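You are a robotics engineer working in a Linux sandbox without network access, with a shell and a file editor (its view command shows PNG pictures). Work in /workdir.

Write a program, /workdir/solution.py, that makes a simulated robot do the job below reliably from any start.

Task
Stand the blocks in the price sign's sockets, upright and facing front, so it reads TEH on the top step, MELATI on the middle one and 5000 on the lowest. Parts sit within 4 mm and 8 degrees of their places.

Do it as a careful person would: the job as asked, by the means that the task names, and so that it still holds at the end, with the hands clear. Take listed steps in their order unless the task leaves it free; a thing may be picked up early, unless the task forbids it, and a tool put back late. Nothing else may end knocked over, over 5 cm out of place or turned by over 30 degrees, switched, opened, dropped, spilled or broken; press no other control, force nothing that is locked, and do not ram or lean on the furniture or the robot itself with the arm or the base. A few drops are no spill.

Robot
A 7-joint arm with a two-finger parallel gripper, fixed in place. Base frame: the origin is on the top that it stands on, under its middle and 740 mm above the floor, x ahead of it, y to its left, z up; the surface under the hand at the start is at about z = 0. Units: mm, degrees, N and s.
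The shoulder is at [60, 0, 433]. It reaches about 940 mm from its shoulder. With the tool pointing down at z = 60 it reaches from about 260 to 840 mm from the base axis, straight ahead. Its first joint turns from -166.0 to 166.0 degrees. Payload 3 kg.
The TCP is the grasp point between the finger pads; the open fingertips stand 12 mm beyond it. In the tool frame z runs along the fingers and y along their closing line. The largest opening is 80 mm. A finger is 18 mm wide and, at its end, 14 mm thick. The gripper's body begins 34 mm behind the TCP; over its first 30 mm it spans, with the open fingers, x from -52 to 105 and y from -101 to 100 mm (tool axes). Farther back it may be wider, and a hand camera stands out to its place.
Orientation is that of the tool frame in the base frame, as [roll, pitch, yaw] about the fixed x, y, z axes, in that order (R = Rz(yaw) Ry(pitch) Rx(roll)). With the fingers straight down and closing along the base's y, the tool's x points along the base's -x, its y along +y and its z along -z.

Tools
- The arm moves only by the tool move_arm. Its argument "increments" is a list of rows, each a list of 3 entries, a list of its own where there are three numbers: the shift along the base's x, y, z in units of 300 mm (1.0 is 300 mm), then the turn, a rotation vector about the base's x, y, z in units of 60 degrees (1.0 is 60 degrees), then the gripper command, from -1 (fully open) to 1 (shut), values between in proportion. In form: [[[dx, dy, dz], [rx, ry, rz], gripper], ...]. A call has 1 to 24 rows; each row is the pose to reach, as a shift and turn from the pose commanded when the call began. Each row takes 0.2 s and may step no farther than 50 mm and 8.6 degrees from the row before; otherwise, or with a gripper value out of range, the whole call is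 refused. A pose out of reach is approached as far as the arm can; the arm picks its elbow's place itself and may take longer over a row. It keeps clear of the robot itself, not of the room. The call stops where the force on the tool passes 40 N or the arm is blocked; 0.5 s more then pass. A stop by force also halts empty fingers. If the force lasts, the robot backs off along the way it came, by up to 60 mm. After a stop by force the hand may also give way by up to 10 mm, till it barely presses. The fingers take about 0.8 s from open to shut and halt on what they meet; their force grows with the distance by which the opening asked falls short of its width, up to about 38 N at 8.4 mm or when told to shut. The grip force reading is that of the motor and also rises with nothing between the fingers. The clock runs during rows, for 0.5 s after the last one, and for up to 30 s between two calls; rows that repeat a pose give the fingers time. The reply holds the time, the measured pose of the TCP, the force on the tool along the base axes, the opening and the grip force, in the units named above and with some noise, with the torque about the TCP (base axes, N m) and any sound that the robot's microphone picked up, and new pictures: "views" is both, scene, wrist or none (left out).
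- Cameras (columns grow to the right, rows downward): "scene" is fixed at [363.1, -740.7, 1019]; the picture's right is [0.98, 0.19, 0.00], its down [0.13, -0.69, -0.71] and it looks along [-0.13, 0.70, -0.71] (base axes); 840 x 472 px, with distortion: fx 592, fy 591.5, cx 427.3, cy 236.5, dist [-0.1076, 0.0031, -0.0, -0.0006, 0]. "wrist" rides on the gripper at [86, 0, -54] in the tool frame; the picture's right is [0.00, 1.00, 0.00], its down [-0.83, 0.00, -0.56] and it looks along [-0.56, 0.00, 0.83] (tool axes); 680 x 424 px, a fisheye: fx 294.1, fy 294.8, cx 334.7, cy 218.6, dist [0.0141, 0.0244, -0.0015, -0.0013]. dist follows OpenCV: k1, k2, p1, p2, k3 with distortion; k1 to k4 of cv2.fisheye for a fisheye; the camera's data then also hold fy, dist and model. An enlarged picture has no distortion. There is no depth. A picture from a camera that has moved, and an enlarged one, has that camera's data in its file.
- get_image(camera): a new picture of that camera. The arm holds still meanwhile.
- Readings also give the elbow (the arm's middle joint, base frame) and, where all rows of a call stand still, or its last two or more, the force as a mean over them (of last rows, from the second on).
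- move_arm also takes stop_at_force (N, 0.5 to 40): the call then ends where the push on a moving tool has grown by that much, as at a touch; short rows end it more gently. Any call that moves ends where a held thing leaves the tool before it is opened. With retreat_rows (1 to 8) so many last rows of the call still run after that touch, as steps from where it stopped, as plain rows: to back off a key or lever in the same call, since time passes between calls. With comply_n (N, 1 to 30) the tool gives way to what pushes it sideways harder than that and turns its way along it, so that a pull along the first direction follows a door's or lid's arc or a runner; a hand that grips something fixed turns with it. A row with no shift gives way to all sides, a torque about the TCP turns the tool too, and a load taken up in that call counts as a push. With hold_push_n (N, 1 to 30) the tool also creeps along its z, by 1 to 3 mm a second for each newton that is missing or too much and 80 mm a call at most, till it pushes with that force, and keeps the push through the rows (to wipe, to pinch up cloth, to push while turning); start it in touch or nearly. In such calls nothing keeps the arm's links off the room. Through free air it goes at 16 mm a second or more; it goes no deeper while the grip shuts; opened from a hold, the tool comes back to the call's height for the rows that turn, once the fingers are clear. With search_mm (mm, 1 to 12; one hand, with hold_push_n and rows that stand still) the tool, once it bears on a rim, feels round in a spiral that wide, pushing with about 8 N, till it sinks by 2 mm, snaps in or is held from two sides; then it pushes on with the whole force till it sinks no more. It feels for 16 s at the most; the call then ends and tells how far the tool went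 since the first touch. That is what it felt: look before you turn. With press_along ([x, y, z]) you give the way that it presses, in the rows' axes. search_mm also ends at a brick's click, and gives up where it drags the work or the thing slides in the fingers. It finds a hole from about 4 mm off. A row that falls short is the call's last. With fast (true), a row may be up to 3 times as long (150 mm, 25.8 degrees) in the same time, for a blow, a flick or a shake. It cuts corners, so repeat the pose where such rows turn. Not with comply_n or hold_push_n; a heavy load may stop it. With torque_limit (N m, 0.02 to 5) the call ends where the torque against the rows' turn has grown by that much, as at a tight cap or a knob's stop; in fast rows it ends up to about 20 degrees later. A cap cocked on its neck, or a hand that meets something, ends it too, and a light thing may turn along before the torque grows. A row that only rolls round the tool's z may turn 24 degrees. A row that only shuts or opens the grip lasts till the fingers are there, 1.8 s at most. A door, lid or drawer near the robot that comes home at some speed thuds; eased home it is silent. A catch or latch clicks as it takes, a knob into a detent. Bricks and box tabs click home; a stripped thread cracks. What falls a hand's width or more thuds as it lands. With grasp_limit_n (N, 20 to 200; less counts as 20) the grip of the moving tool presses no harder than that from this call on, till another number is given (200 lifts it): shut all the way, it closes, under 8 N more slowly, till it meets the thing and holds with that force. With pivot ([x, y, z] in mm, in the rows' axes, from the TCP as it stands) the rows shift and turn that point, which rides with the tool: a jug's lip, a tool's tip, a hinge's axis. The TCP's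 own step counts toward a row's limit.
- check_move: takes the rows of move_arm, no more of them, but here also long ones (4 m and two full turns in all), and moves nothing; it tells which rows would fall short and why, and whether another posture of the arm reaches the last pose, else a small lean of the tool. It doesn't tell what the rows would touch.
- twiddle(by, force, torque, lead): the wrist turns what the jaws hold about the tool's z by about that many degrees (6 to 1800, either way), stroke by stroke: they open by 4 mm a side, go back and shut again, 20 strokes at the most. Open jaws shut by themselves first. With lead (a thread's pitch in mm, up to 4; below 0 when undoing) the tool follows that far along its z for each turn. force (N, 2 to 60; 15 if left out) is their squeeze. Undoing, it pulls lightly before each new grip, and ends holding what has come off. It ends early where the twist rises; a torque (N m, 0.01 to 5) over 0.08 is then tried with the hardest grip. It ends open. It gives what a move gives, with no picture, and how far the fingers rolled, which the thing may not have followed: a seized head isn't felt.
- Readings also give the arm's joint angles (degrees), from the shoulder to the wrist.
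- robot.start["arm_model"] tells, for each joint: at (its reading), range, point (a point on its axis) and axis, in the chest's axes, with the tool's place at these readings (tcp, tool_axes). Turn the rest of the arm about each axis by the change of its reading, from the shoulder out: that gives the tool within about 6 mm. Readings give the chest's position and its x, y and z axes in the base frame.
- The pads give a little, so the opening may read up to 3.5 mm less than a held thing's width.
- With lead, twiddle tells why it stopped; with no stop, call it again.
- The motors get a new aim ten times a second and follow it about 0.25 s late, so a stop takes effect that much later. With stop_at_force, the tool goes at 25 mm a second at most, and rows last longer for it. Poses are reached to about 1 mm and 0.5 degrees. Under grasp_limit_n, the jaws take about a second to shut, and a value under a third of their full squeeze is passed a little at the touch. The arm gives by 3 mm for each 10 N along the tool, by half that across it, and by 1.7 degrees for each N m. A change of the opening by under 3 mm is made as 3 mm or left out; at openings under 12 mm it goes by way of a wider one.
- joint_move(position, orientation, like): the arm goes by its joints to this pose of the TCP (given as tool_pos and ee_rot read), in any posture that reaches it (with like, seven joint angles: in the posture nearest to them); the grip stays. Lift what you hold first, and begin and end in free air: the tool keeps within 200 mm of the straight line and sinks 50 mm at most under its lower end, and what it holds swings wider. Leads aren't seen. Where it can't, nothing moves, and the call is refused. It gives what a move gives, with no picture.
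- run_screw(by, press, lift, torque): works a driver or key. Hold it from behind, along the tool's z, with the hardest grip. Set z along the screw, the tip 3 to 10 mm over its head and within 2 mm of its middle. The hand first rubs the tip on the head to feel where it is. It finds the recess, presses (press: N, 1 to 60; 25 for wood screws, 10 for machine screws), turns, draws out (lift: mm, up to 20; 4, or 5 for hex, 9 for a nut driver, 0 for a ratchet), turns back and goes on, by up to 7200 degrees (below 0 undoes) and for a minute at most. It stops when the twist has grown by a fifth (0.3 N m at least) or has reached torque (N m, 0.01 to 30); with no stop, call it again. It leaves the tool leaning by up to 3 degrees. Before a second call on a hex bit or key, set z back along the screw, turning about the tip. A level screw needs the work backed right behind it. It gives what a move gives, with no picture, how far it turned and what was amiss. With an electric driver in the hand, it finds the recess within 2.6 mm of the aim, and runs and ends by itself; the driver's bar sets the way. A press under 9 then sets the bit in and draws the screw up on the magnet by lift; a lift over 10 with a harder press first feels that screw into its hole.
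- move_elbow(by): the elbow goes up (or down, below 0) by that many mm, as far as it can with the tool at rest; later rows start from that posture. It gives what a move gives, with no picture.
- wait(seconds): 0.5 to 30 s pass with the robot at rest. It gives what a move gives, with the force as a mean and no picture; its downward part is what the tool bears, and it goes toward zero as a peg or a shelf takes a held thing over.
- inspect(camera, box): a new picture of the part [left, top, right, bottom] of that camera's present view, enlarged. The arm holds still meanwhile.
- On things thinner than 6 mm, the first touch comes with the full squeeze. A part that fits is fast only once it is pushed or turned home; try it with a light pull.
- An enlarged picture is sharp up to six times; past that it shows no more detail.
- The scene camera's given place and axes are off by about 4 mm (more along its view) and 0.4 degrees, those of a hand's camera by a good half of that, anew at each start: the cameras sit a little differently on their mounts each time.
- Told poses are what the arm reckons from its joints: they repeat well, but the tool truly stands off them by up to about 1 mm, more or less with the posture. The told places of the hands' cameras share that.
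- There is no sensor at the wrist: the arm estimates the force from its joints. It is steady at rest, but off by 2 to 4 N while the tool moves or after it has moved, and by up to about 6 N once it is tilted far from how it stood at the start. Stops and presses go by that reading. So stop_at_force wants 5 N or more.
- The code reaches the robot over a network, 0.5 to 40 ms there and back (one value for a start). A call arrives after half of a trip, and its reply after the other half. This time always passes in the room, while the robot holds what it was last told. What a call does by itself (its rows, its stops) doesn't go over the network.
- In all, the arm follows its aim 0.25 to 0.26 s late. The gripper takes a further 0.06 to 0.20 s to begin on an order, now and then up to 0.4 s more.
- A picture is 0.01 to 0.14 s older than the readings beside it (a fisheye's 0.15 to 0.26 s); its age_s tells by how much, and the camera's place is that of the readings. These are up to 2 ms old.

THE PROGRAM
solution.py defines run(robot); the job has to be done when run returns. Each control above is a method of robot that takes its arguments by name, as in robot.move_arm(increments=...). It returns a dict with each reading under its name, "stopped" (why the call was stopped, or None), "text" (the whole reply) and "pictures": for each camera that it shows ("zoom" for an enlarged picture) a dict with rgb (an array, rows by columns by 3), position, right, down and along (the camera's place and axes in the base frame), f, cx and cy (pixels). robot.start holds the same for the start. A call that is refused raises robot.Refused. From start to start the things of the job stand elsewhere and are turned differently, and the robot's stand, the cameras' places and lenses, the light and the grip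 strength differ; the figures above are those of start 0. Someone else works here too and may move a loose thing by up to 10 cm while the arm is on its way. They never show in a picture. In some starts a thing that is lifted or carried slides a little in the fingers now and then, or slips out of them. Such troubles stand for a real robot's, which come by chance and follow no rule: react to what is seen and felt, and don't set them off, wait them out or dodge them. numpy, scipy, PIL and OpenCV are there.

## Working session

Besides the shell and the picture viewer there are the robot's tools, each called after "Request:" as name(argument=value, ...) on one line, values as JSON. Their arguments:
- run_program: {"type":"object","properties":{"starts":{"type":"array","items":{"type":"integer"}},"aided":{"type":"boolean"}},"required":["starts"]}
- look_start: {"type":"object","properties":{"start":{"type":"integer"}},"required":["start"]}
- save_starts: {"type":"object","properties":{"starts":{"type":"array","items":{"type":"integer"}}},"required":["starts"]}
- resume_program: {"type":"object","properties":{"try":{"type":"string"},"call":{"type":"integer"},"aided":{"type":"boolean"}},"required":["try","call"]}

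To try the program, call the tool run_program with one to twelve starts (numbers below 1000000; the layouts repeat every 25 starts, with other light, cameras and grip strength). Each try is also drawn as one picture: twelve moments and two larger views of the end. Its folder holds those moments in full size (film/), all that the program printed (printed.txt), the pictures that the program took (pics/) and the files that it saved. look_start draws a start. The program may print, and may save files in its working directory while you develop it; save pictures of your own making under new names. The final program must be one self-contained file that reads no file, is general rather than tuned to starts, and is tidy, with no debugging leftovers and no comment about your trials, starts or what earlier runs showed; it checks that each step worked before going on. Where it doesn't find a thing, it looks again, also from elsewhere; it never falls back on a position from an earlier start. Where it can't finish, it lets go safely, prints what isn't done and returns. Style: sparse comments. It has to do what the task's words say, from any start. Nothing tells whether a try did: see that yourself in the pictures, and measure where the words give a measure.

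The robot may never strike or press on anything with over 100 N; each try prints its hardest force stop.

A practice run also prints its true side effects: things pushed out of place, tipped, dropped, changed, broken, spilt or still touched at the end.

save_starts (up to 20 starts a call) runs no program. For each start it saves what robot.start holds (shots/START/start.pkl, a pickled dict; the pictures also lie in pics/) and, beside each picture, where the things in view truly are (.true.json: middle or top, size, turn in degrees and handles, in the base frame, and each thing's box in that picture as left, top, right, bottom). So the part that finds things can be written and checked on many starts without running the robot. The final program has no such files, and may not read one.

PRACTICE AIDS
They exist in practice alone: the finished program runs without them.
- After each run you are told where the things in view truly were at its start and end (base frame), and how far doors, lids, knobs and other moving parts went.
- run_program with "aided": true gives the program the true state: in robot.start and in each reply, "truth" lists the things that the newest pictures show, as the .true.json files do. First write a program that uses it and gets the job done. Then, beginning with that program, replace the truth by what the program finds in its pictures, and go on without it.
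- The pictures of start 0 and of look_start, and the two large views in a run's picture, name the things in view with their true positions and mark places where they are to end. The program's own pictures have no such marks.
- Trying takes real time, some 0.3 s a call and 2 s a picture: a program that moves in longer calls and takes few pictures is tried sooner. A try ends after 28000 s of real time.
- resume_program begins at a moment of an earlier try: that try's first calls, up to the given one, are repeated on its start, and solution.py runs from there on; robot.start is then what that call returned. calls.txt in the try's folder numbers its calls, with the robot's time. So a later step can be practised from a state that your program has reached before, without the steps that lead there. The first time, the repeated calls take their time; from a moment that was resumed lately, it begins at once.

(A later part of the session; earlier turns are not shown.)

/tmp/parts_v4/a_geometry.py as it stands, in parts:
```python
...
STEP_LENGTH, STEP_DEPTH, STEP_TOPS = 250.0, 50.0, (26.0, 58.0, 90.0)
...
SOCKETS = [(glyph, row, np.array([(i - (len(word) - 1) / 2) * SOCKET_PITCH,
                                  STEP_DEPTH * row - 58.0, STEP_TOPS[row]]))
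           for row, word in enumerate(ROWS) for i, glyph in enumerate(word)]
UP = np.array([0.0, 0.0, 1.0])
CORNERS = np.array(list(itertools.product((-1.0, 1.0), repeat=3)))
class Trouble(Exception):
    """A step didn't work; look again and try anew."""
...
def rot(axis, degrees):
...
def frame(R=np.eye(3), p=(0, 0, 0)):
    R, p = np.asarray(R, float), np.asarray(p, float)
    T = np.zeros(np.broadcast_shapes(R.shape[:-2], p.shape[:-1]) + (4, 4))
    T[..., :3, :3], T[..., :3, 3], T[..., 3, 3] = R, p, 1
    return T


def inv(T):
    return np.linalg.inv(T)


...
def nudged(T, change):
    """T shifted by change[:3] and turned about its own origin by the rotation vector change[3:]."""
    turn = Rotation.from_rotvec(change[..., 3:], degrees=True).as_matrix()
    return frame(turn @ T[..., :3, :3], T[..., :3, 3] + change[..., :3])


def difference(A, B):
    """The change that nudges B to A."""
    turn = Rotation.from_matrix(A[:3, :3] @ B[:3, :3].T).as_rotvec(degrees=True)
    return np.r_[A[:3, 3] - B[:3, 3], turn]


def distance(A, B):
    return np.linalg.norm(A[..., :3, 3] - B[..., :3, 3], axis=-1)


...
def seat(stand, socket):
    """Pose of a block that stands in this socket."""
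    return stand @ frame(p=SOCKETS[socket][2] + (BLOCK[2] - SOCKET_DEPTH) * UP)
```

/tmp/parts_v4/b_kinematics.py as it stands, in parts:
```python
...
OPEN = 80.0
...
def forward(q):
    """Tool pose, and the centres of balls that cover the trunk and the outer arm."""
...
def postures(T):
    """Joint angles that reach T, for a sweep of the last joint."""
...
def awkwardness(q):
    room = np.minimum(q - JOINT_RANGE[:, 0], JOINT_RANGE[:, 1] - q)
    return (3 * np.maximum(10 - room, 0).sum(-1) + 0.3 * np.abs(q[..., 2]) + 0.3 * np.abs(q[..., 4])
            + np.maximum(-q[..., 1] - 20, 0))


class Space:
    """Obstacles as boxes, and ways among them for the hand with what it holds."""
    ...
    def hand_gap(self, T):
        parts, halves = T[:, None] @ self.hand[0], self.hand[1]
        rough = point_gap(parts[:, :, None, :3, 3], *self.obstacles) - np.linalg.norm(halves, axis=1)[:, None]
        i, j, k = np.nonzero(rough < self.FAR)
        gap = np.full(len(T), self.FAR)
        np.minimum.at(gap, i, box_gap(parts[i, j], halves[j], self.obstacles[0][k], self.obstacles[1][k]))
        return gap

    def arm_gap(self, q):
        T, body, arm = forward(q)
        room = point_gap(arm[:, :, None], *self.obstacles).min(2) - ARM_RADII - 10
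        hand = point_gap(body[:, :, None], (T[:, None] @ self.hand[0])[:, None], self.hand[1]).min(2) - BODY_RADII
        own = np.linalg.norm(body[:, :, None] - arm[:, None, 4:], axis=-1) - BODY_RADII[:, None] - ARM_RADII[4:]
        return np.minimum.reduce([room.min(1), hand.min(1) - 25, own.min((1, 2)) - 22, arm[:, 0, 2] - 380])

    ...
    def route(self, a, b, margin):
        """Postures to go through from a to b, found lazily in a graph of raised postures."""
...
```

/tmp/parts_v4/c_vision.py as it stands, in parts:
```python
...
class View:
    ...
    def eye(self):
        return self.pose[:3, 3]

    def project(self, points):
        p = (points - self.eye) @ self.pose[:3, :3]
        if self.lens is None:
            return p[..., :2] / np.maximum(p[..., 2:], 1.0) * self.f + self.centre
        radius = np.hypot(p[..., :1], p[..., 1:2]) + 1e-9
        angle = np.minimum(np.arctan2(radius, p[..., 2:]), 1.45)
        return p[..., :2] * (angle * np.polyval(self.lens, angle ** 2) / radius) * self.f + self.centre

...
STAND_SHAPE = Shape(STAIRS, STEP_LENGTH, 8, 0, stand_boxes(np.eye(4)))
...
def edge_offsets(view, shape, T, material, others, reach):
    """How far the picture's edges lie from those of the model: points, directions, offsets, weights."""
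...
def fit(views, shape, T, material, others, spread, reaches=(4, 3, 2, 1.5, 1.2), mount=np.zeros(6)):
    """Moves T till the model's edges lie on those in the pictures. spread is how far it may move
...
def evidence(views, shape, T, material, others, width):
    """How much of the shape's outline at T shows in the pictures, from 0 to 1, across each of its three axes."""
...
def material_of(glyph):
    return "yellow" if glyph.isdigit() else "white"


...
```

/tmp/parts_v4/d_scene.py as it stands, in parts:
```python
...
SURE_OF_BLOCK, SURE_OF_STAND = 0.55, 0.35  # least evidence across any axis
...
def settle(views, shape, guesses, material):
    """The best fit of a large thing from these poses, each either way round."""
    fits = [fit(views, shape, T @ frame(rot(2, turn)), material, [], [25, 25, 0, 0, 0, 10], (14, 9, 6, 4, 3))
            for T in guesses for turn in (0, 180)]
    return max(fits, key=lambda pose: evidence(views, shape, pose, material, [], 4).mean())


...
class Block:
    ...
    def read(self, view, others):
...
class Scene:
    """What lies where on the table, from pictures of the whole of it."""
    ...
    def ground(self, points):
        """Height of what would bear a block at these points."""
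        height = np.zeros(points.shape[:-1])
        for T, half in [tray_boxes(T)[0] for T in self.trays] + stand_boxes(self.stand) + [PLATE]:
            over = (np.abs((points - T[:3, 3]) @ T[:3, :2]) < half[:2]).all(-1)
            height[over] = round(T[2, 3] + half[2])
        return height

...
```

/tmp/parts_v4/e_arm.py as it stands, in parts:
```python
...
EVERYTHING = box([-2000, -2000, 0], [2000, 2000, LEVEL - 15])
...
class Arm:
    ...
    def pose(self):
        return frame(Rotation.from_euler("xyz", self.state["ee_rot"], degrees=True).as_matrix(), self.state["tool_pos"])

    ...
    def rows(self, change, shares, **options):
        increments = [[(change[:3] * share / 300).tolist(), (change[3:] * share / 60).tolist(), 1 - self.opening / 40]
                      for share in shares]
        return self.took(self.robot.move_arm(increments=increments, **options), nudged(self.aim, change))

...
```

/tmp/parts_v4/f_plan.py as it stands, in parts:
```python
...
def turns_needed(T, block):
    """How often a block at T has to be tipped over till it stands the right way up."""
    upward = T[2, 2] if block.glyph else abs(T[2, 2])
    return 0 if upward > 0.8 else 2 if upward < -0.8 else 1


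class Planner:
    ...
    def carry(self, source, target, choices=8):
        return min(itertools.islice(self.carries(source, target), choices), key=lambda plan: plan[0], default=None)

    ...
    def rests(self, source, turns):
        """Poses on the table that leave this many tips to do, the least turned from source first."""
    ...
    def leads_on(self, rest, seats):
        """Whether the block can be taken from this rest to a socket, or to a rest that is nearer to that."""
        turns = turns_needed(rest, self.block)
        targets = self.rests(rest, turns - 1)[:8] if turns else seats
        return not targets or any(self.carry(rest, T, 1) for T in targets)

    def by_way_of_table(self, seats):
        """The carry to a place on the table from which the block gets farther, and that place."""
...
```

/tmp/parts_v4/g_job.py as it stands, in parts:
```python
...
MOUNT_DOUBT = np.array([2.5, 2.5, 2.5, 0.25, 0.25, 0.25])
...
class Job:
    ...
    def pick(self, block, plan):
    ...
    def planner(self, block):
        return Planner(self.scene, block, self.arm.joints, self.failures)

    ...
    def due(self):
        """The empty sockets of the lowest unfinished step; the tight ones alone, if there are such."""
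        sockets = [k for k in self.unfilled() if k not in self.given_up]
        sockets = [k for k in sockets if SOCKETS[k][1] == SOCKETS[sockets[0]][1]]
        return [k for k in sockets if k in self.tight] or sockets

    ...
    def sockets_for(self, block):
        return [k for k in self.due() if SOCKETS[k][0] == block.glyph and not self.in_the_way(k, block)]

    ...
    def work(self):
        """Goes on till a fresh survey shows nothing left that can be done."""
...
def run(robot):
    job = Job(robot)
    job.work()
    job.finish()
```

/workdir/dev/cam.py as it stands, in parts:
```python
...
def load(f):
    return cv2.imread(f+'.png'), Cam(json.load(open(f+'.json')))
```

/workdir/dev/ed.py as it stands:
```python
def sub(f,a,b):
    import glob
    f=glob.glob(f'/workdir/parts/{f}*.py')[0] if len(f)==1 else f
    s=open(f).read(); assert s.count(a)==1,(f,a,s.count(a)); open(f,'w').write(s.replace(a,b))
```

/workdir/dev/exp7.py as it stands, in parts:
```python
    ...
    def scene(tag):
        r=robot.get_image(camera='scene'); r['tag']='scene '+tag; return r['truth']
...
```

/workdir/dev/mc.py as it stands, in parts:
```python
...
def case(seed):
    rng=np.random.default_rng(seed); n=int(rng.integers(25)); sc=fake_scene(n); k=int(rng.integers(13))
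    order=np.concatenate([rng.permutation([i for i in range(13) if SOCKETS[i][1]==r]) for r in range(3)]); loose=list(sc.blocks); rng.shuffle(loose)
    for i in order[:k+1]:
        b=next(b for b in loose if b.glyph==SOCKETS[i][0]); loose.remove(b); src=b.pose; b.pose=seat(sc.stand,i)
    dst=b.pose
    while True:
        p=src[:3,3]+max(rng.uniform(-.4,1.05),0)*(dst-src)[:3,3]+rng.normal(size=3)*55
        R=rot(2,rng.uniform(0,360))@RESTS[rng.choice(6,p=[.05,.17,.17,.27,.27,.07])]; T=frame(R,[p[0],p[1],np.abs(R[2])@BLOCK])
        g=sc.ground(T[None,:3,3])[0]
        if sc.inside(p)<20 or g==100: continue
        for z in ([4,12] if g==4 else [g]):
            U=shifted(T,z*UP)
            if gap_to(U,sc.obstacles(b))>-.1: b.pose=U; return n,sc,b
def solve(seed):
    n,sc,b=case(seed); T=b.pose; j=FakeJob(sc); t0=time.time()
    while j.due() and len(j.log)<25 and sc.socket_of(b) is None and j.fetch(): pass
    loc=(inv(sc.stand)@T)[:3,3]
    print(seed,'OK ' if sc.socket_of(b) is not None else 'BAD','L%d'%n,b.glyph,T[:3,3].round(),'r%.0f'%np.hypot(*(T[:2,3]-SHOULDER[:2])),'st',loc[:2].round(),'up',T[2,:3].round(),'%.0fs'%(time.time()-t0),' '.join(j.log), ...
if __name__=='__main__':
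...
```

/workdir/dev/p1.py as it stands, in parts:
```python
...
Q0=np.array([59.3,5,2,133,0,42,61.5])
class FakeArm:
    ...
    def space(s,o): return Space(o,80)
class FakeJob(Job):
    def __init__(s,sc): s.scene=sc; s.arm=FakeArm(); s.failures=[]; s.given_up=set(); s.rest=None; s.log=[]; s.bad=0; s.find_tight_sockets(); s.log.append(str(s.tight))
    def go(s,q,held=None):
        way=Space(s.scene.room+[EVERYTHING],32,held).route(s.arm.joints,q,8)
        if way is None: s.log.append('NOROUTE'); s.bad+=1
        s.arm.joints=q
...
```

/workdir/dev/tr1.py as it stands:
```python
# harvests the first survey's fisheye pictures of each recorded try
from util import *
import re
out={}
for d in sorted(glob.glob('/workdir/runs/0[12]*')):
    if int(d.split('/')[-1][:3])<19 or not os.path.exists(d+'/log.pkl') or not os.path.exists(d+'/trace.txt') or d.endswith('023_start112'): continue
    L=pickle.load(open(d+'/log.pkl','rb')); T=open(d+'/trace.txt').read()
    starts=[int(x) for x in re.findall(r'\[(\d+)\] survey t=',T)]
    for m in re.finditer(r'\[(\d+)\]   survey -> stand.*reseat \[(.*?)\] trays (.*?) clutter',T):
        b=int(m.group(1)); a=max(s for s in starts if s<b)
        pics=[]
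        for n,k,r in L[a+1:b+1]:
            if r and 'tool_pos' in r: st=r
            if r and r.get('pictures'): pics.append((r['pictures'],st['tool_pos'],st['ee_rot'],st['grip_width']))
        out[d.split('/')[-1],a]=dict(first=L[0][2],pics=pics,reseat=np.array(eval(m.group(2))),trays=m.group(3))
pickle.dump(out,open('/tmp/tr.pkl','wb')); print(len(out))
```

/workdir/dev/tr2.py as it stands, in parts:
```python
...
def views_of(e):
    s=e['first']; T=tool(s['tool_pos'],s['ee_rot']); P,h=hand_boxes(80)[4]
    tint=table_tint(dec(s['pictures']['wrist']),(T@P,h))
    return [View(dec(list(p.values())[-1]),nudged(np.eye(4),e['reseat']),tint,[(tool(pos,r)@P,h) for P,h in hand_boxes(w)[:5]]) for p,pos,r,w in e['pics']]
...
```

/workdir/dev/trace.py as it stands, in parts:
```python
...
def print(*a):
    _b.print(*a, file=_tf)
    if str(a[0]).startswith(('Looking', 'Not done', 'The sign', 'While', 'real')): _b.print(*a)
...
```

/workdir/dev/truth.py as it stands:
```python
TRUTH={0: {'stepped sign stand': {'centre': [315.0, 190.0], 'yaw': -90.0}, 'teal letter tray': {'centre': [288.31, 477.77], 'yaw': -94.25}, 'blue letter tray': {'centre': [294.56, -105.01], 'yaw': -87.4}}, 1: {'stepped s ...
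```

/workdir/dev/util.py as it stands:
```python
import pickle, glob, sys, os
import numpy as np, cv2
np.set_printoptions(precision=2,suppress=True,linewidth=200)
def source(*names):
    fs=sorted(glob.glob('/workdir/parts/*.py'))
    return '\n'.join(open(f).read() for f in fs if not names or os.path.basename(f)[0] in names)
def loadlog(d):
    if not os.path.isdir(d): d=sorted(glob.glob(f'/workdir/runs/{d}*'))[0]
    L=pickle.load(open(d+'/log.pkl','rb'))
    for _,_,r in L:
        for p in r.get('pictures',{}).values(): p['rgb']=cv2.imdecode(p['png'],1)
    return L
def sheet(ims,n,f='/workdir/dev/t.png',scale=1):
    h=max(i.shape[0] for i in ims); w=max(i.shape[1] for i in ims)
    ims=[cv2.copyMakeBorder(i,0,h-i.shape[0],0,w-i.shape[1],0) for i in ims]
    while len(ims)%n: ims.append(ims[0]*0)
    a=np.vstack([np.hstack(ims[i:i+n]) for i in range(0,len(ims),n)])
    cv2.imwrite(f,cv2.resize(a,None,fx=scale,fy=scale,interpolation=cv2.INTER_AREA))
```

View /workdir/dev/t.png

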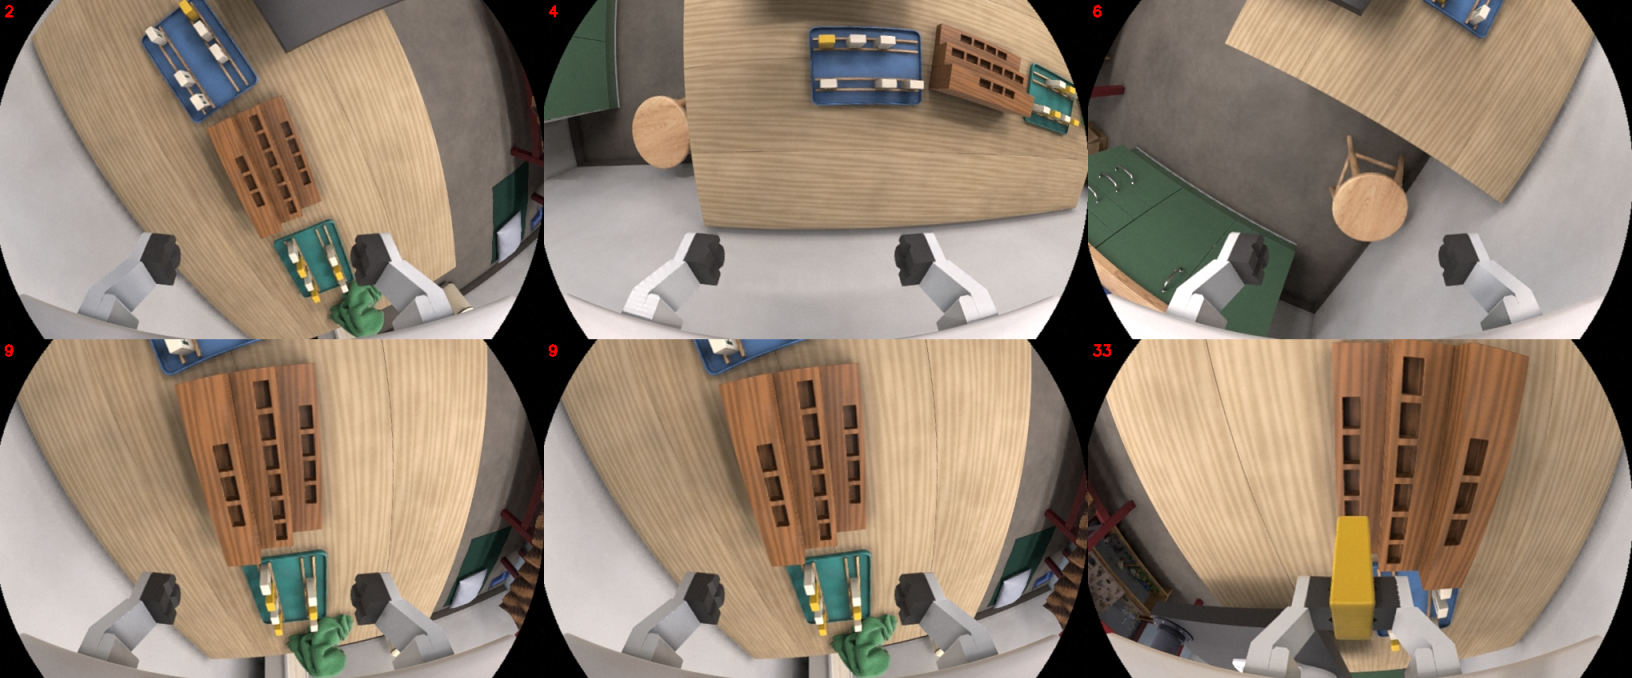

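```bash
cd /workdir/dev; python3 tr1.py; cat > st5.py <<'EOF'
from tr2 import *
D=pickle.load(open('/tmp/tr.pkl','rb')); e=[e for (run,a),e in D.items() if run.endswith(sys.argv[1]) and a==int(sys.argv[2])][0]
k=next(j for j,p in enumerate(e['pics']) if 'zoom' in p[0]); F=views_of(dict(e,pics=e['pics'][:k],reseat=np.zeros(6))); sh=STAND_SHAPE
sc=Scene(F[:-2],[]); T=settle(F,sh,[sc.stand],'stand'); print(sc.stand[:2,3],T[:2,3])
T=fit(F,sh,T,'stand',[],[20,20,0,0,0,10],(8,6,4,3,2,2,2),np.array([2.5,2.5,2.5,.25,.25,.25])); print(T[:2,3]); ims=[]
for v in F[:2]+F[-2:]:
    print(evidence([v],sh,T,'stand',[],2)); k=2
    im=cv2.resize(v.rgb[...,::-1],None,fx=k,fy=k,interpolation=cv2.INTER_CUBIC); P,a,o,w=edge_offsets(v,sh,T,'stand',[],6)
    for u,u2,ww in zip(v.project(P),v.project(P+a*o[:,None]),w):
        cv2.circle(im,tuple(np.rint((u+.5)*k-.5).astype(int).tolist()),1,(0,0,255),-1)
        if ww>.1*w.max(): cv2.circle(im,tuple(np.rint((u2+.5)*k-.5).astype(int).tolist()),1,(0,255,0),-1)
    c=np.clip(v.project(T[None,:3,3]+45*UP)[0].astype(int),[150,135],[530,289]); ims.append(im[(c[1]-135)*k:(c[1]+135)*k,(c[0]-150)*k:(c[0]+150)*k])
sheet(ims,2)
EOF
python3 st5.py 219 0
```

```text
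77
[279.34 391.87] [279.88 387.97]
[282.07 388.91]
[0.74 0.94 0.86]
[0.68 0.31 0.56]
[0.95 0.85 0.93]
[0.76 0.52 0.49]
```

View /workdir/dev/t.png

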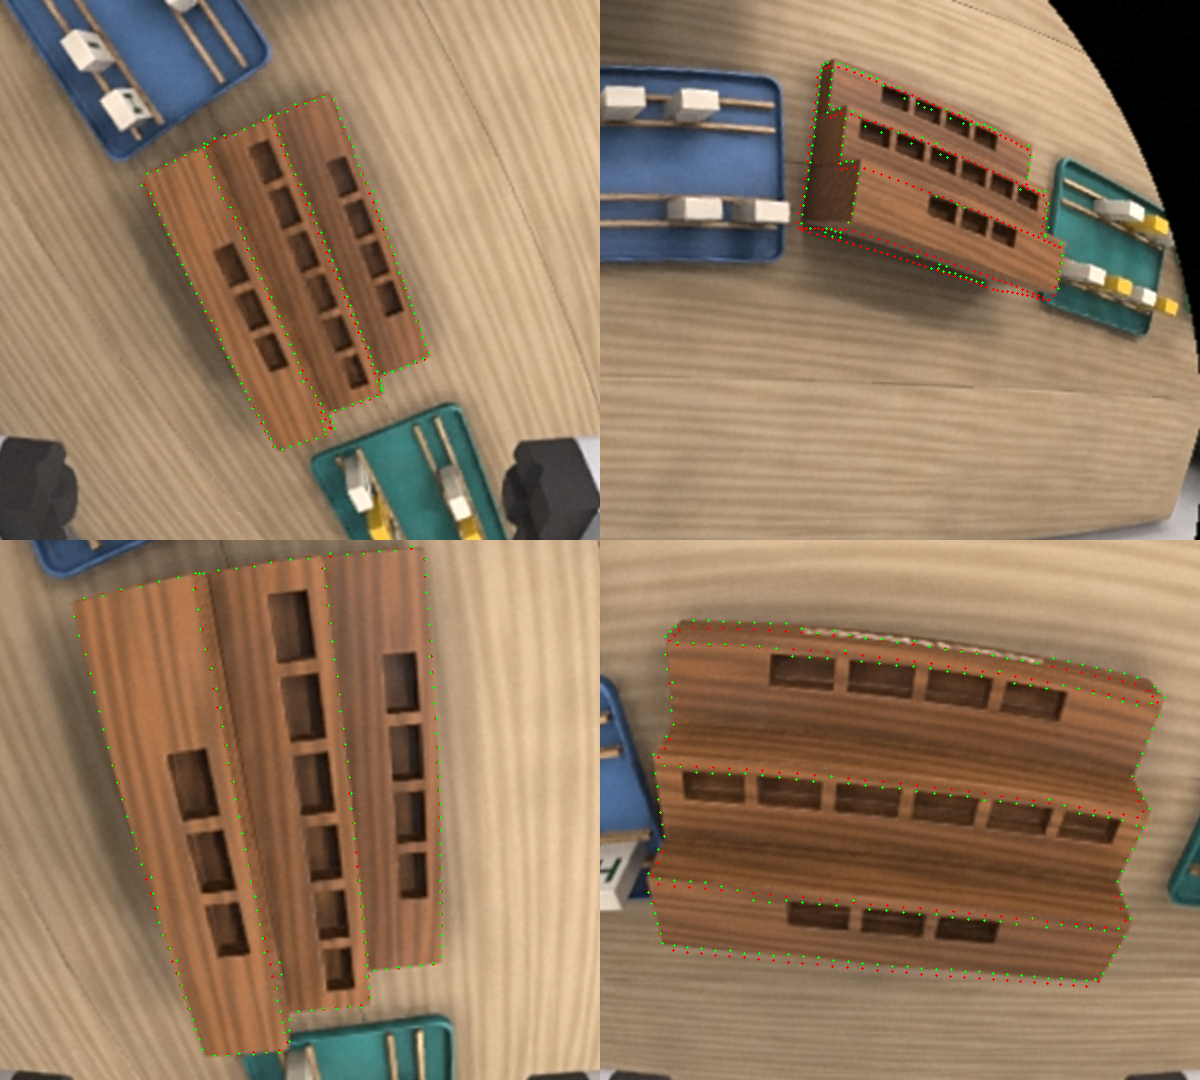

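```bash
cd /workdir/dev; cat > e1.py <<'EOF'
from ed import sub
sub('c', '''    start, reseated = T, np.eye(4)
    prior = 1 / np.maximum(np.r_[spread, mount], 1e-4) ** 2
''', '''    start, prior = T, 1 / np.maximum(np.r_[spread, mount], 1e-4) ** 2
''')
sub('c', '''difference(reseated, np.eye(4))]''', '''difference(views[0].reseat, np.eye(4)) * (mount > 0)]''')
sub('c', '''            reseated = reseated @ nudged(np.eye(4), change[6:])
''', '')
sub('c', '''    def project(self, points):
''', '''    @property
    def reseat(self):
        return inv(self.told) @ self.pose

    def project(self, points):
''')
sub('d', '''def gap_to(T, boxes):
''', '''def calibrate(views, stand):
    """Fits the stand and the camera's seat on the hand together, from several seats, and keeps the best."""
    results = []
    for reseat in [views[0].reseat, *frame(p=2 * CORNERS)]:
        for view in views:
            view.pose = view.told @ reseat
        T = fit(views, STAND_SHAPE, stand, "stand", [], [20, 20, 0, 0, 0, 10], (8, 6))
        T = fit(views, STAND_SHAPE, T, "stand", [], [20, 20, 0, 0, 0, 10], (5, 4, 3, 2, 2, 2), MOUNT_DOUBT)
        results.append((evidence(views, STAND_SHAPE, T, "stand", [], 1).mean(), T, views[0].reseat))
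    _, T, reseat = max(results, key=lambda result: result[0])
    for view in views:
        view.pose = view.told @ reseat
    return T


def gap_to(T, boxes):
''')
sub('g', '''MOUNT_DOUBT = np.array([2.5, 2.5, 2.5, 0.25, 0.25, 0.25])
''', '')
sub('d', '''SURE_OF_BLOCK, SURE''', '''MOUNT_DOUBT = np.array([2.5, 2.5, 2.5, 0.25, 0.25, 0.25])
SURE_OF_BLOCK, SURE''')
sub('g', '''        for view in self.views:
            view.pose = view.told
        T = settle(self.views, STAND_SHAPE, [scene.stand], "stand")
        T = fit(self.views, STAND_SHAPE, T, "stand", [], [20, 20, 0, 0, 0, 10], (8, 6, 4, 3, 2, 2, 2), MOUNT_DOUBT)
''', '''        T = calibrate(self.views, settle(self.views, STAND_SHAPE, [scene.stand], "stand"))
''')
sub('g', '''        scene.stand, self.stand_last_seen = T, [T]
        self.arm.reseat = inv(self.views[0].told) @ self.views[0].pose
''', '''        scene.stand, self.stand_last_seen, self.arm.reseat = T, [T], self.views[0].reseat
''')
EOF
python3 e1.py; rm e1.py
cat > st4.py <<'EOF'
from tr2 import *
import time
D=pickle.load(open('/tmp/tr.pkl','rb')); rows={}; runs=sorted({r for r,a in D})[int(sys.argv[1])::2]
for (run,a),e in D.items():
    if run not in runs: continue
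    k=next(j for j,p in enumerate(e['pics']) if 'zoom' in p[0]); F=views_of(dict(e,pics=e['pics'][:k],reseat=np.zeros(6))); t=TRUTH[int(run.split('start')[1])%25]['stepped sign stand']
    sh=STAND_SHAPE; T0=settle(F,sh,[frame(rot(2,t['yaw']),[*t['centre'],0])],'stand'); t0=time.process_time()
    T=calibrate(F,T0); dt=time.process_time()-t0
    rows.setdefault(run,[]).append([*(T[:2,3]-t['centre']),min(evidence([v],sh,T,'stand',[],2)[:2].min() for v in F[-2:]),*difference(F[0].reseat,np.eye(4))[:3],*e['reseat'][:3],dt])
for run,A in rows.items():
    A=np.array(A); print(run[9:],len(A),'err %.1f ev %.2f'%(np.abs(A[:,:2]).max(),A[:,2].min()),A[:,3:6].mean(0).round(1),'spread %.1f old %.1f'%(np.ptp(A[:,3:6],axis=0).max(),np.ptp(A[:,6:9],axis=0).max()),'%.1fs'%A[:,9].mean())
EOF
export OMP_NUM_THREADS=1 OPENBLAS_NUM_THREADS=1; python3 st4.py 0 > /tmp/a.txt & python3 st4.py 1; wait; cat /tmp/a.txt
```

```text
100 2 err 0.6 ev 0.62 [1.7 2.  2.8] spread 0.4 old 0.3 0.5s
106 2 err 0.5 ev 0.71 [ 0.3  1.5 -1.4] spread 0.2 old 0.2 0.5s
111 3 err 1.0 ev 0.70 [-0.5  1.2  0.1] spread 0.5 old 0.4 0.5s
1014 3 err 1.0 ev 0.65 [ 1.   1.5 -3.1] spread 0.3 old 0.2 0.4s
1016 2 err 0.4 ev 0.72 [-1.  -0.4  0.1] spread 0.5 old 0.5 0.4s
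1032 2 err 1.1 ev 0.61 [ 1.  -2.2  0.3] spread 0.3 old 0.3 0.4s
1012 2 err 0.9 ev 0.65 [1.6 0.5 1.1] spread 0.4 old 0.5 0.5s
1019 5 err 1.0 ev 0.65 [-1.3  1.2  1.1] spread 0.3 old 0.4 0.4s
1045 3 err 1.4 ev 0.70 [-0.4 -1.2 -2.6] spread 0.8 old 0.9 0.4s
203 2 err 0.7 ev 0.73 [-0.1  1.  -0.5] spread 0.3 old 0.3 0.4s
213 4 err 0.5 ev 0.70 [ 0.2  1.  -2.6] spread 0.3 old 0.4 0.4s
221 3 err 1.6 ev 0.55 [1.2 1.8 1.2] spread 0.4 old 0.4 0.4s
114 2 err 0.2 ev 0.70 [ 0.8  1.1 -1. ] spread 0.5 old 0.5 0.5s
104 2 err 0.9 ev 0.59 [0.5 2.3 2.5] spread 0.4 old 0.4 0.5s
110 2 err 1.0 ev 0.71 [-1.8  2.7 -1. ] spread 0.7 old 0.7 0.5s
128 3 err 0.7 ev 0.72 [ 0.6  0.6 -0.6] spread 0.4 old 0.3 0.4s
1015 2 err 1.3 ev 0.69 [ 0.4 -1.4  2.1] spread 0.4 old 0.4 0.4s
1017 2 err 1.3 ev 0.63 [-1.9  1.9 -3.2] spread 0.6 old 0.7 0.4s
112 2 err 1.6 ev 0.68 [-1.7  2.3 -1.7] spread 0.3 old 0.3 0.5s
1018 3 err 0.2 ev 0.70 [-0.2  0.8  0.5] spread 0.6 old 0.5 0.4s
1022 6 err 0.5 ev 0.71 [ 0.1  0.3 -2.2] spread 0.6 old 0.6 0.5s
1051 3 err 0.6 ev 0.70 [ 1.   0.4 -0.9] spread 0.2 old 0.2 0.4s
209 3 err 0.4 ev 0.40 [ 0.  -0.6 -2. ] spread 0.3 old 0.2 0.5s
219 12 err 0.9 ev 0.73 [1.  2.6 2.4] spread 0.9 old 3.4 0.4s
223 2 err 0.2 ev 0.62 [ 2.1  0.  -0.1] spread 0.1 old 0.1 0.4s
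```

```bash
cd /workdir/dev; cat > e1.py <<'EOF'
from ed import sub
import glob,re
sub('f', '''    offsets = [np.unique(np.r_[side, np.negative(side)]) for side in ((0, 6, 12), (0, 6.5, 9, 11), (0, 8, 15, 21, 24))]
''', '''    offsets = [np.unique(np.r_[side, np.negative(side)])
               for side in ((0, 6, 12, 18), (0, 6.5, 9, 11), (0, 8, 15, 21, 24))]
''')
sub('d', '''    def socket_of(self, block):
''', '''    def on_stand(self, block):
        return self.ground(block.pose[None, :3, 3])[0] in STEP_TOPS

    def socket_of(self, block):
''')
sub('d', '''                if self.ground(block.pose[None, :3, 3])[0] in STEP_TOPS:
                    block.pose =''', '''                if self.on_stand(block):
                    block.pose =''')
f=glob.glob('../parts/g*')[0]; s=open(f).read()
a=s.index('    def fetch(self'); b=s.index('    def work(self')
s=s[:a]+'''    def fetch_for_socket(self, blocks):
        for k in self.due():
            plans = [(plan, block) for block in blocks if k in self.sockets_for(block)
                     for plan in [self.planner(block).carry(block.pose, seat(self.scene.stand, k))] if plan]
            if plans:
                plan, block = min(plans, key=lambda option: option[0][0])
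                self.rest = None
                self.pick(block, plan)
                return True
        return False

    def fetch_for_table(self, blocks):
        for block in blocks:
            seats = [seat(self.scene.stand, k) for k in self.sockets_for(block)]
            plan, self.rest = self.planner(block).by_way_of_table(seats)
            if plan:
                self.pick(block, plan)
                return True
        return False

    def fetch(self, spare_room=20):
        """Picks up the block that helps most; tells whether there was one."""
        scene = self.scene
        loose = [block for block in scene.blocks if scene.socket_of(block) is None]
        materials = [material_of(SOCKETS[k][0]) for k in self.due()]
        fallen = [block for block in loose if scene.on_stand(block)]
        needed = [block for block in loose if block not in fallen and self.sockets_for(block)]
        unread = [block for block in loose if block not in fallen and not block.glyph and block.material in materials]
        wanted = fallen + needed + unread
        spans = {block: min((distance(block.pose, other.pose) for other in wanted), default=0) for block in loose}
        near = sorted((block for block in loose if 0 < spans[block] < 120), key=spans.get)
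        if any(self.fetch_for_socket(blocks) or self.fetch_for_table(blocks) for blocks in (fallen, needed + unread + near)):
            return True
        if not (wanted and scene.clutter and spare_room):
            return False
        scene.clutter = [(T, half - spare_room) for T, half in scene.clutter]  # the cloth's boxes are generous
        return self.fetch(0)

'''+s[b:]
open(f,'w').write(s)
EOF
python3 e1.py; rm e1.py
python3 - <<'EOF'
s=open('/workdir/dev/mc.py').read()
s=s.replace("        R=rot(2,rng","        if seed>=1000: p=dst[:3,3]+rng.normal(size=3)*50\n        R=rot(2,rng").replace("or g==100:","or g==100 or seed>=1000 and g not in STEP_TOPS:")
s=s.replace("'up',T[2,:3].round()","'up',T[2,:3].round(),'long',(inv(sc.stand)@T)[:2,2].round(1)")
open('/workdir/dev/mc.py','w').write(s)
EOF
export OMP_NUM_THREADS=1 OPENBLAS_NUM_THREADS=1; timeout 560 python3 mc.py "range(1000,1200,2)" > /tmp/mc0.txt 2>&1 & timeout 560 python3 mc.py "range(1001,1200,2)" > /tmp/mc1.txt 2>&1; wait; cat /tmp/mc?.txt | grep -c OK; cat /tmp/mc?.txt | grep -v " OK " | cut -c1-220; grep -c NOROUTE /tmp/mc?.txt
```

```text
158
1049 BAD L23 5 [287. -28.  66.] r229 st [-70. -20.] up [ 0. -1.  0.] long [-0.5 -0.9] 200s [0] 5>table1(x 0/0):0 5>table1(x 0/0):0 5>table1(x 0/0):0 5>table1(x 0/0):0 5>table1(x 0/0):0 5>table1(x 0/0):0 5>table1(x 0/0):0
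/tmp/mc0.txt:1
/tmp/mc1.txt:3
```

```bash
cd /workdir/dev; grep -h NOROUTE /tmp/mc?.txt | cut -c1-250; grep -h "^1049" /tmp/mc1.txt | cut -c1-900; echo; cat /tmp/mc?.txt | awk '{n=gsub(/>table/,">table"); c[n]++} END{for(k in c) print k,c[k]}'; export OMP_NUM_THREADS=1 OPENBLAS_NUM_THREADS=1; python3 mc.py "[39,73]"
```

```text
1024 OK  L13 T [247. 183.  34.] r262 st [ 97. -61.] up [ 0. -1.  0.] long [-0.2  1. ] 17s [] T>table1(x 0/0):-21 M E L T:21 A^(y 50/50):24 NOROUTE I T(x -30/60):8
1045 OK  L17 H [376. 275.  98.] r419 st [28. 72.] up [0. 1. 0.] long [-1.  -0.1] 4s [] H>table0(x -30/60):8 NOROUTE E H
1091 OK  L15 0 [181. 253.  41.] r280 st [ 39. -75.] up [-1.  0.  0.] long [0.1 1. ] 16s [] 0>table1(y 10/10):0 0:21 NOROUTE 0(x 20/20):21 0>table0(y -30/60):8 0(y 10/10):24
1105 OK  L24 L [ 417. -353.  105.] r502 st [28. 34.] up [-1.  0.  0.] long [1. 0.] 1s [] NOROUTE L(y -60/30):21
1049 BAD L23 5 [287. -28.  66.] r229 st [-70. -20.] up [ 0. -1.  0.] long [-0.5 -0.9] 200s [0] 5>table1(x 0/0):0 5>table1(x 0/0):0 5>table1(x 0/0):0 5>table1(x 0/0):0 5>table1(x 0/0):0 5>table1(x 0/0):0 5>table1(x 0/0):0 5>table1(x 0/0):0 5>table1(x 0/0):0 5>table1(x 0/0):0 5>table1(x 0/0):0 5>table1(x 0/0):0 5>table1(x 0/0):0 5>table1(x 0/0):0 5>table1(x 0/0):0 5>table1(x 0/0):0 5>table1(x 0/0):0 5>table1(x 0/0):0 5>table1(x 0/0):0 5>table1(x 0/0):0 5>table1(x 0/0):0 5>table1(x 0/0):0 5>table1(x 0/0):0 5>table1(x 0/0):0

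0 68
1 54
2 32
3 4
24 1
39 BAD L24 E [ 410. -312.   66.] r468 st [37. -7.] up [ 0. -1.  0.] long [-1.  -0.2] 114s [] E I
73 BAD L20 E [431.  82.  66.] r380 st [-65. -10.] up [ 0. -1.  0.] long [-0.4  0.9] 111s [] A^(y 60/60):21 I
```

```bash
cd /workdir/dev; cat > mc2.py <<'EOF'
from mc import *
fails=[]
def go(s,q,held=None):
    sp=Space(s.scene.room+[EVERYTHING],32,held); a=s.arm.joints
    if (sp.route(a,q,18) or sp.route(a,q,8)) is None:
        ends=np.array([a,q]); T=forward(ends)[0]; print('NOROUTE',ends.round().tolist(),T[:,:3,3].round().tolist(),T[:,:3,2].round(2).tolist(),sp.hand_gap(T),sp.arm_gap(ends)); fails.append((s.scene.room,held,a,q))
    s.arm.joints=q
FakeJob.go=go
for s in eval(sys.argv[1]): solve(s)
pickle.dump(fails,open('/tmp/nr.pkl','wb'))
EOF
python3 mc2.py "[1024,1045,1091,1105]" | grep NOROUTE
```

```text
NOROUTE [[126.0, 56.0, -90.0, 171.0, 84.0, 56.0, 42.0], [0.0, 18.0, 45.0, 143.0, 150.0, -27.0, -21.0]] [[331.0, 42.0, 197.0], [300.0, 187.0, 197.0]] [[-0.0, -0.0, -1.0], [-0.0, 0.0, -1.0]] [15. 15.] [33.45 90.11]
NOROUTE [[-4.0, 72.0, 67.0, 154.0, 8.0, -13.0, 75.0], [27.0, 17.0, -50.0, 146.0, -148.0, -26.0, 39.0]] [[68.0, 472.0, 190.0], [340.0, -73.0, 197.0]] [[-0.61, 0.61, -0.5], [0.0, 0.0, -1.0]] [27.47 30.  ] [78.5  73.59]
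NOROUTE [[103.0, 72.0, -88.0, 171.0, 70.0, 81.0, -63.0], [44.0, -9.0, 11.0, 169.0, 33.0, 36.0, 27.0]] [[256.0, -72.0, 203.0], [204.0, 234.0, 203.0]] [[-0.34, 0.0, -0.94], [-0.34, 0.01, -0.94]] [15. 15.] [34.8 93.6]
NOROUTE [[59.0, 5.0, 2.0, 133.0, 0.0, 42.0, 62.0], [-139.0, 68.0, 68.0, 153.0, -1.0, -10.0, -93.0]] [[308.0, 453.0, 303.0], [396.0, -353.0, 216.0]] [[-0.0, 0.0, -1.0], [0.87, 0.01, -0.5]] [30. 15.] [119.44 104.55]
```

```bash
cd /workdir/dev; cat > e1.py <<'EOF'
from ed import sub
sub('b', '''            if np.isfinite(cost).any():
                nodes.append(options[cost.argmin()])
''', '''            if np.isfinite(cost).any():
                nodes += [options[i] for i in {cost.argmin(), (cost + 10 * awkwardness(options)).argmin()}]
''')
EOF
python3 e1.py; rm e1.py
cat > nr.py <<'EOF'
from p1 import *
for room,held,a,q in pickle.load(open('/tmp/nr.pkl','rb')):
    sp=Space(room+[EVERYTHING],32,held); t=time.time(); w=sp.route(a,q,18); w8=w or sp.route(a,q,8)
    print(w is not None,None if w8 is None else np.round(w8).astype(int).tolist(),'%.1fs'%(time.time()-t))
EOF
python3 nr.py
```

```text
True [[119, 50, -91, 159, 66, 55, 54], [120, 42, -82, 146, 62, 49, 75], [104, 10, -69, 151, 22, 29, 102], [-13, -11, 50, 165, 22, 25, 102], [0, 18, 45, 143, 150, -27, -21]] 0.4s
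True [[-6, 69, 70, 156, 9, -12, 78], [-12, 35, 49, 151, -126, -19, -192], [-14, -17, 37, 171, 45, 32, -81], [-15, -8, 0, 167, 0, 21, -105], [27, 17, -50, 146, -148, -26, 39]] 1.0s
False None 0.5s
False None 1.7s
```

```bash
cd /workdir/dev; cat > e1.py <<'EOF'
from ed import sub
sub('b', '''    def route(self, a, b, margin):
        """Postures to go through from a to b, found lazily in a graph of raised postures."""''', '''    def route(self, a, b, margin, visited=()):
        """Postures to go through from a to b, found lazily in a graph of raised and of visited postures."""''')
sub('b', '''        nodes = [a, b]
''', '''        nodes = [a, b, *visited]
''')
sub('e', '''        way = space.route(self.joints, q, 18) or space.route(self.joints, q, 8)
        if way is None:
            raise Trouble("there is no clear way")
''', '''        way = space.route(self.joints, q, 18, self.trail[-15:]) or space.route(self.joints, q, 8, self.trail[-60:])
        if way is None:
            raise Trouble("there is no clear way")
        self.trail += way
''')
sub('e', '''        self.aim, self.opening = self.pose, OPEN
''', '''        self.aim, self.opening, self.trail = self.pose, OPEN, []
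''')
sub('f', '''        """Whether the block can be taken from this rest to a socket, or to a rest that is nearer to that."""
        turns = turns_needed(rest, self.block)
        targets = self.rests(rest, turns - 1)[:8] if turns else seats
        return not targets or any(self.carry(rest, T, 1) for T in targets)
''', '''        """Whether the block can be stood up from this rest, and then taken to one of these seats, if any."""
        turns = turns_needed(rest, self.block)
        if turns:
            return any(self.carry(rest, T, 1) and self.leads_on(T, seats) for T in self.rests(rest, turns - 1)[:8])
        return not seats or any(self.carry(rest, T, 1) for T in seats)
''')
EOF
python3 e1.py; rm e1.py
python3 - <<'EOF'
s=open('/workdir/dev/p1.py').read()
s=s.replace("s.bad=0;","s.bad=0; s.trail=[Q0];").replace(".route(s.arm.joints,q,8)",".route(s.arm.joints,q,8,s.trail[-60:]); s.trail+=way or []")
open('/workdir/dev/p1.py','w').write(s)
s=open('/workdir/dev/mc.py').read()
s=s.replace("loose=list(sc.blocks); rng.shuffle(loose)","loose=list(sc.blocks); rng.shuffle(loose)\n    if n in (14,23): order=sorted(order,key=lambda i:(SOCKETS[i][1],i!={14:3,23:0}[n]))")
open('/workdir/dev/mc.py','w').write(s)
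EOF
export OMP_NUM_THREADS=1 OPENBLAS_NUM_THREADS=1; timeout 570 python3 mc.py "[1024,1045,1091]+list(range(200,400,2))" > /tmp/mc0.txt 2>&1 & timeout 570 python3 mc.py "range(201,400,2)" > /tmp/mc1.txt 2>&1; wait; cat /tmp/mc?.txt | grep -c OK; cat /tmp/mc?.txt | grep -v " OK " | cut -c1-220; grep NOROUTE /tmp/mc?.txt | cut -c1-220
```

```text
103
226 BAD L22 I [420. -10.  66.] r360 st [110.   4.] up [0. 1. 0.] long [-1.  -0.2] 110s [] A(y -10/-10) H>table0
223 BAD L8 T [180.  36.   8.] r126 st [ 267. -110.] up [0. 1. 0.] long [ 1.  -0.3] 56s [] H(y 20/20)
257 BAD L18 A [160. 292.   8.] r308 st [  83. -101.] up [ 0. -1.  0.] long [-1.  0.] 53s []
289 BAD L16 E [591. -18.   8.] r531 st [-14. 115.] up [ 0. -1.  0.] long [ 0.8 -0.6] 55s [] T H
```

```bash
cd /workdir; ls; wc -l parts/*.py; cat dev/build.sh; ls runs | tail -20; free -g; nproc
```

```text
__pycache__
dev
parts
pics
runs
shots
solution.py
start0
  127 parts/a_geometry.py
  166 parts/b_kinematics.py
  307 parts/c_vision.py
  267 parts/d_scene.py
  160 parts/e_arm.py
  191 parts/f_plan.py
  351 parts/g_job.py
 1569 total
#!/bin/sh
cd /workdir
if [ "$1" = final ]; then cat parts/*.py > solution.py; else cat parts/*.py dev/trace.py $1 dev/log.py > solution.py; fi
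python3 -m py_compile solution.py && python3 -m pyflakes solution.py 2>/dev/null | head
023_start113
023_start128
027_start1014
027_start1015
027_start1016
027_start1017
027_start1032
027_start112
028_start1012
028_start1018
028_start1019
028_start1022
028_start1045
028_start1051
029_start203
029_start209
029_start213
029_start219
029_start221
029_start223
               total        used        free      shared  buff/cache   available
Mem:               3           0           3           0           0           3
Swap:              0           0           0
2
```

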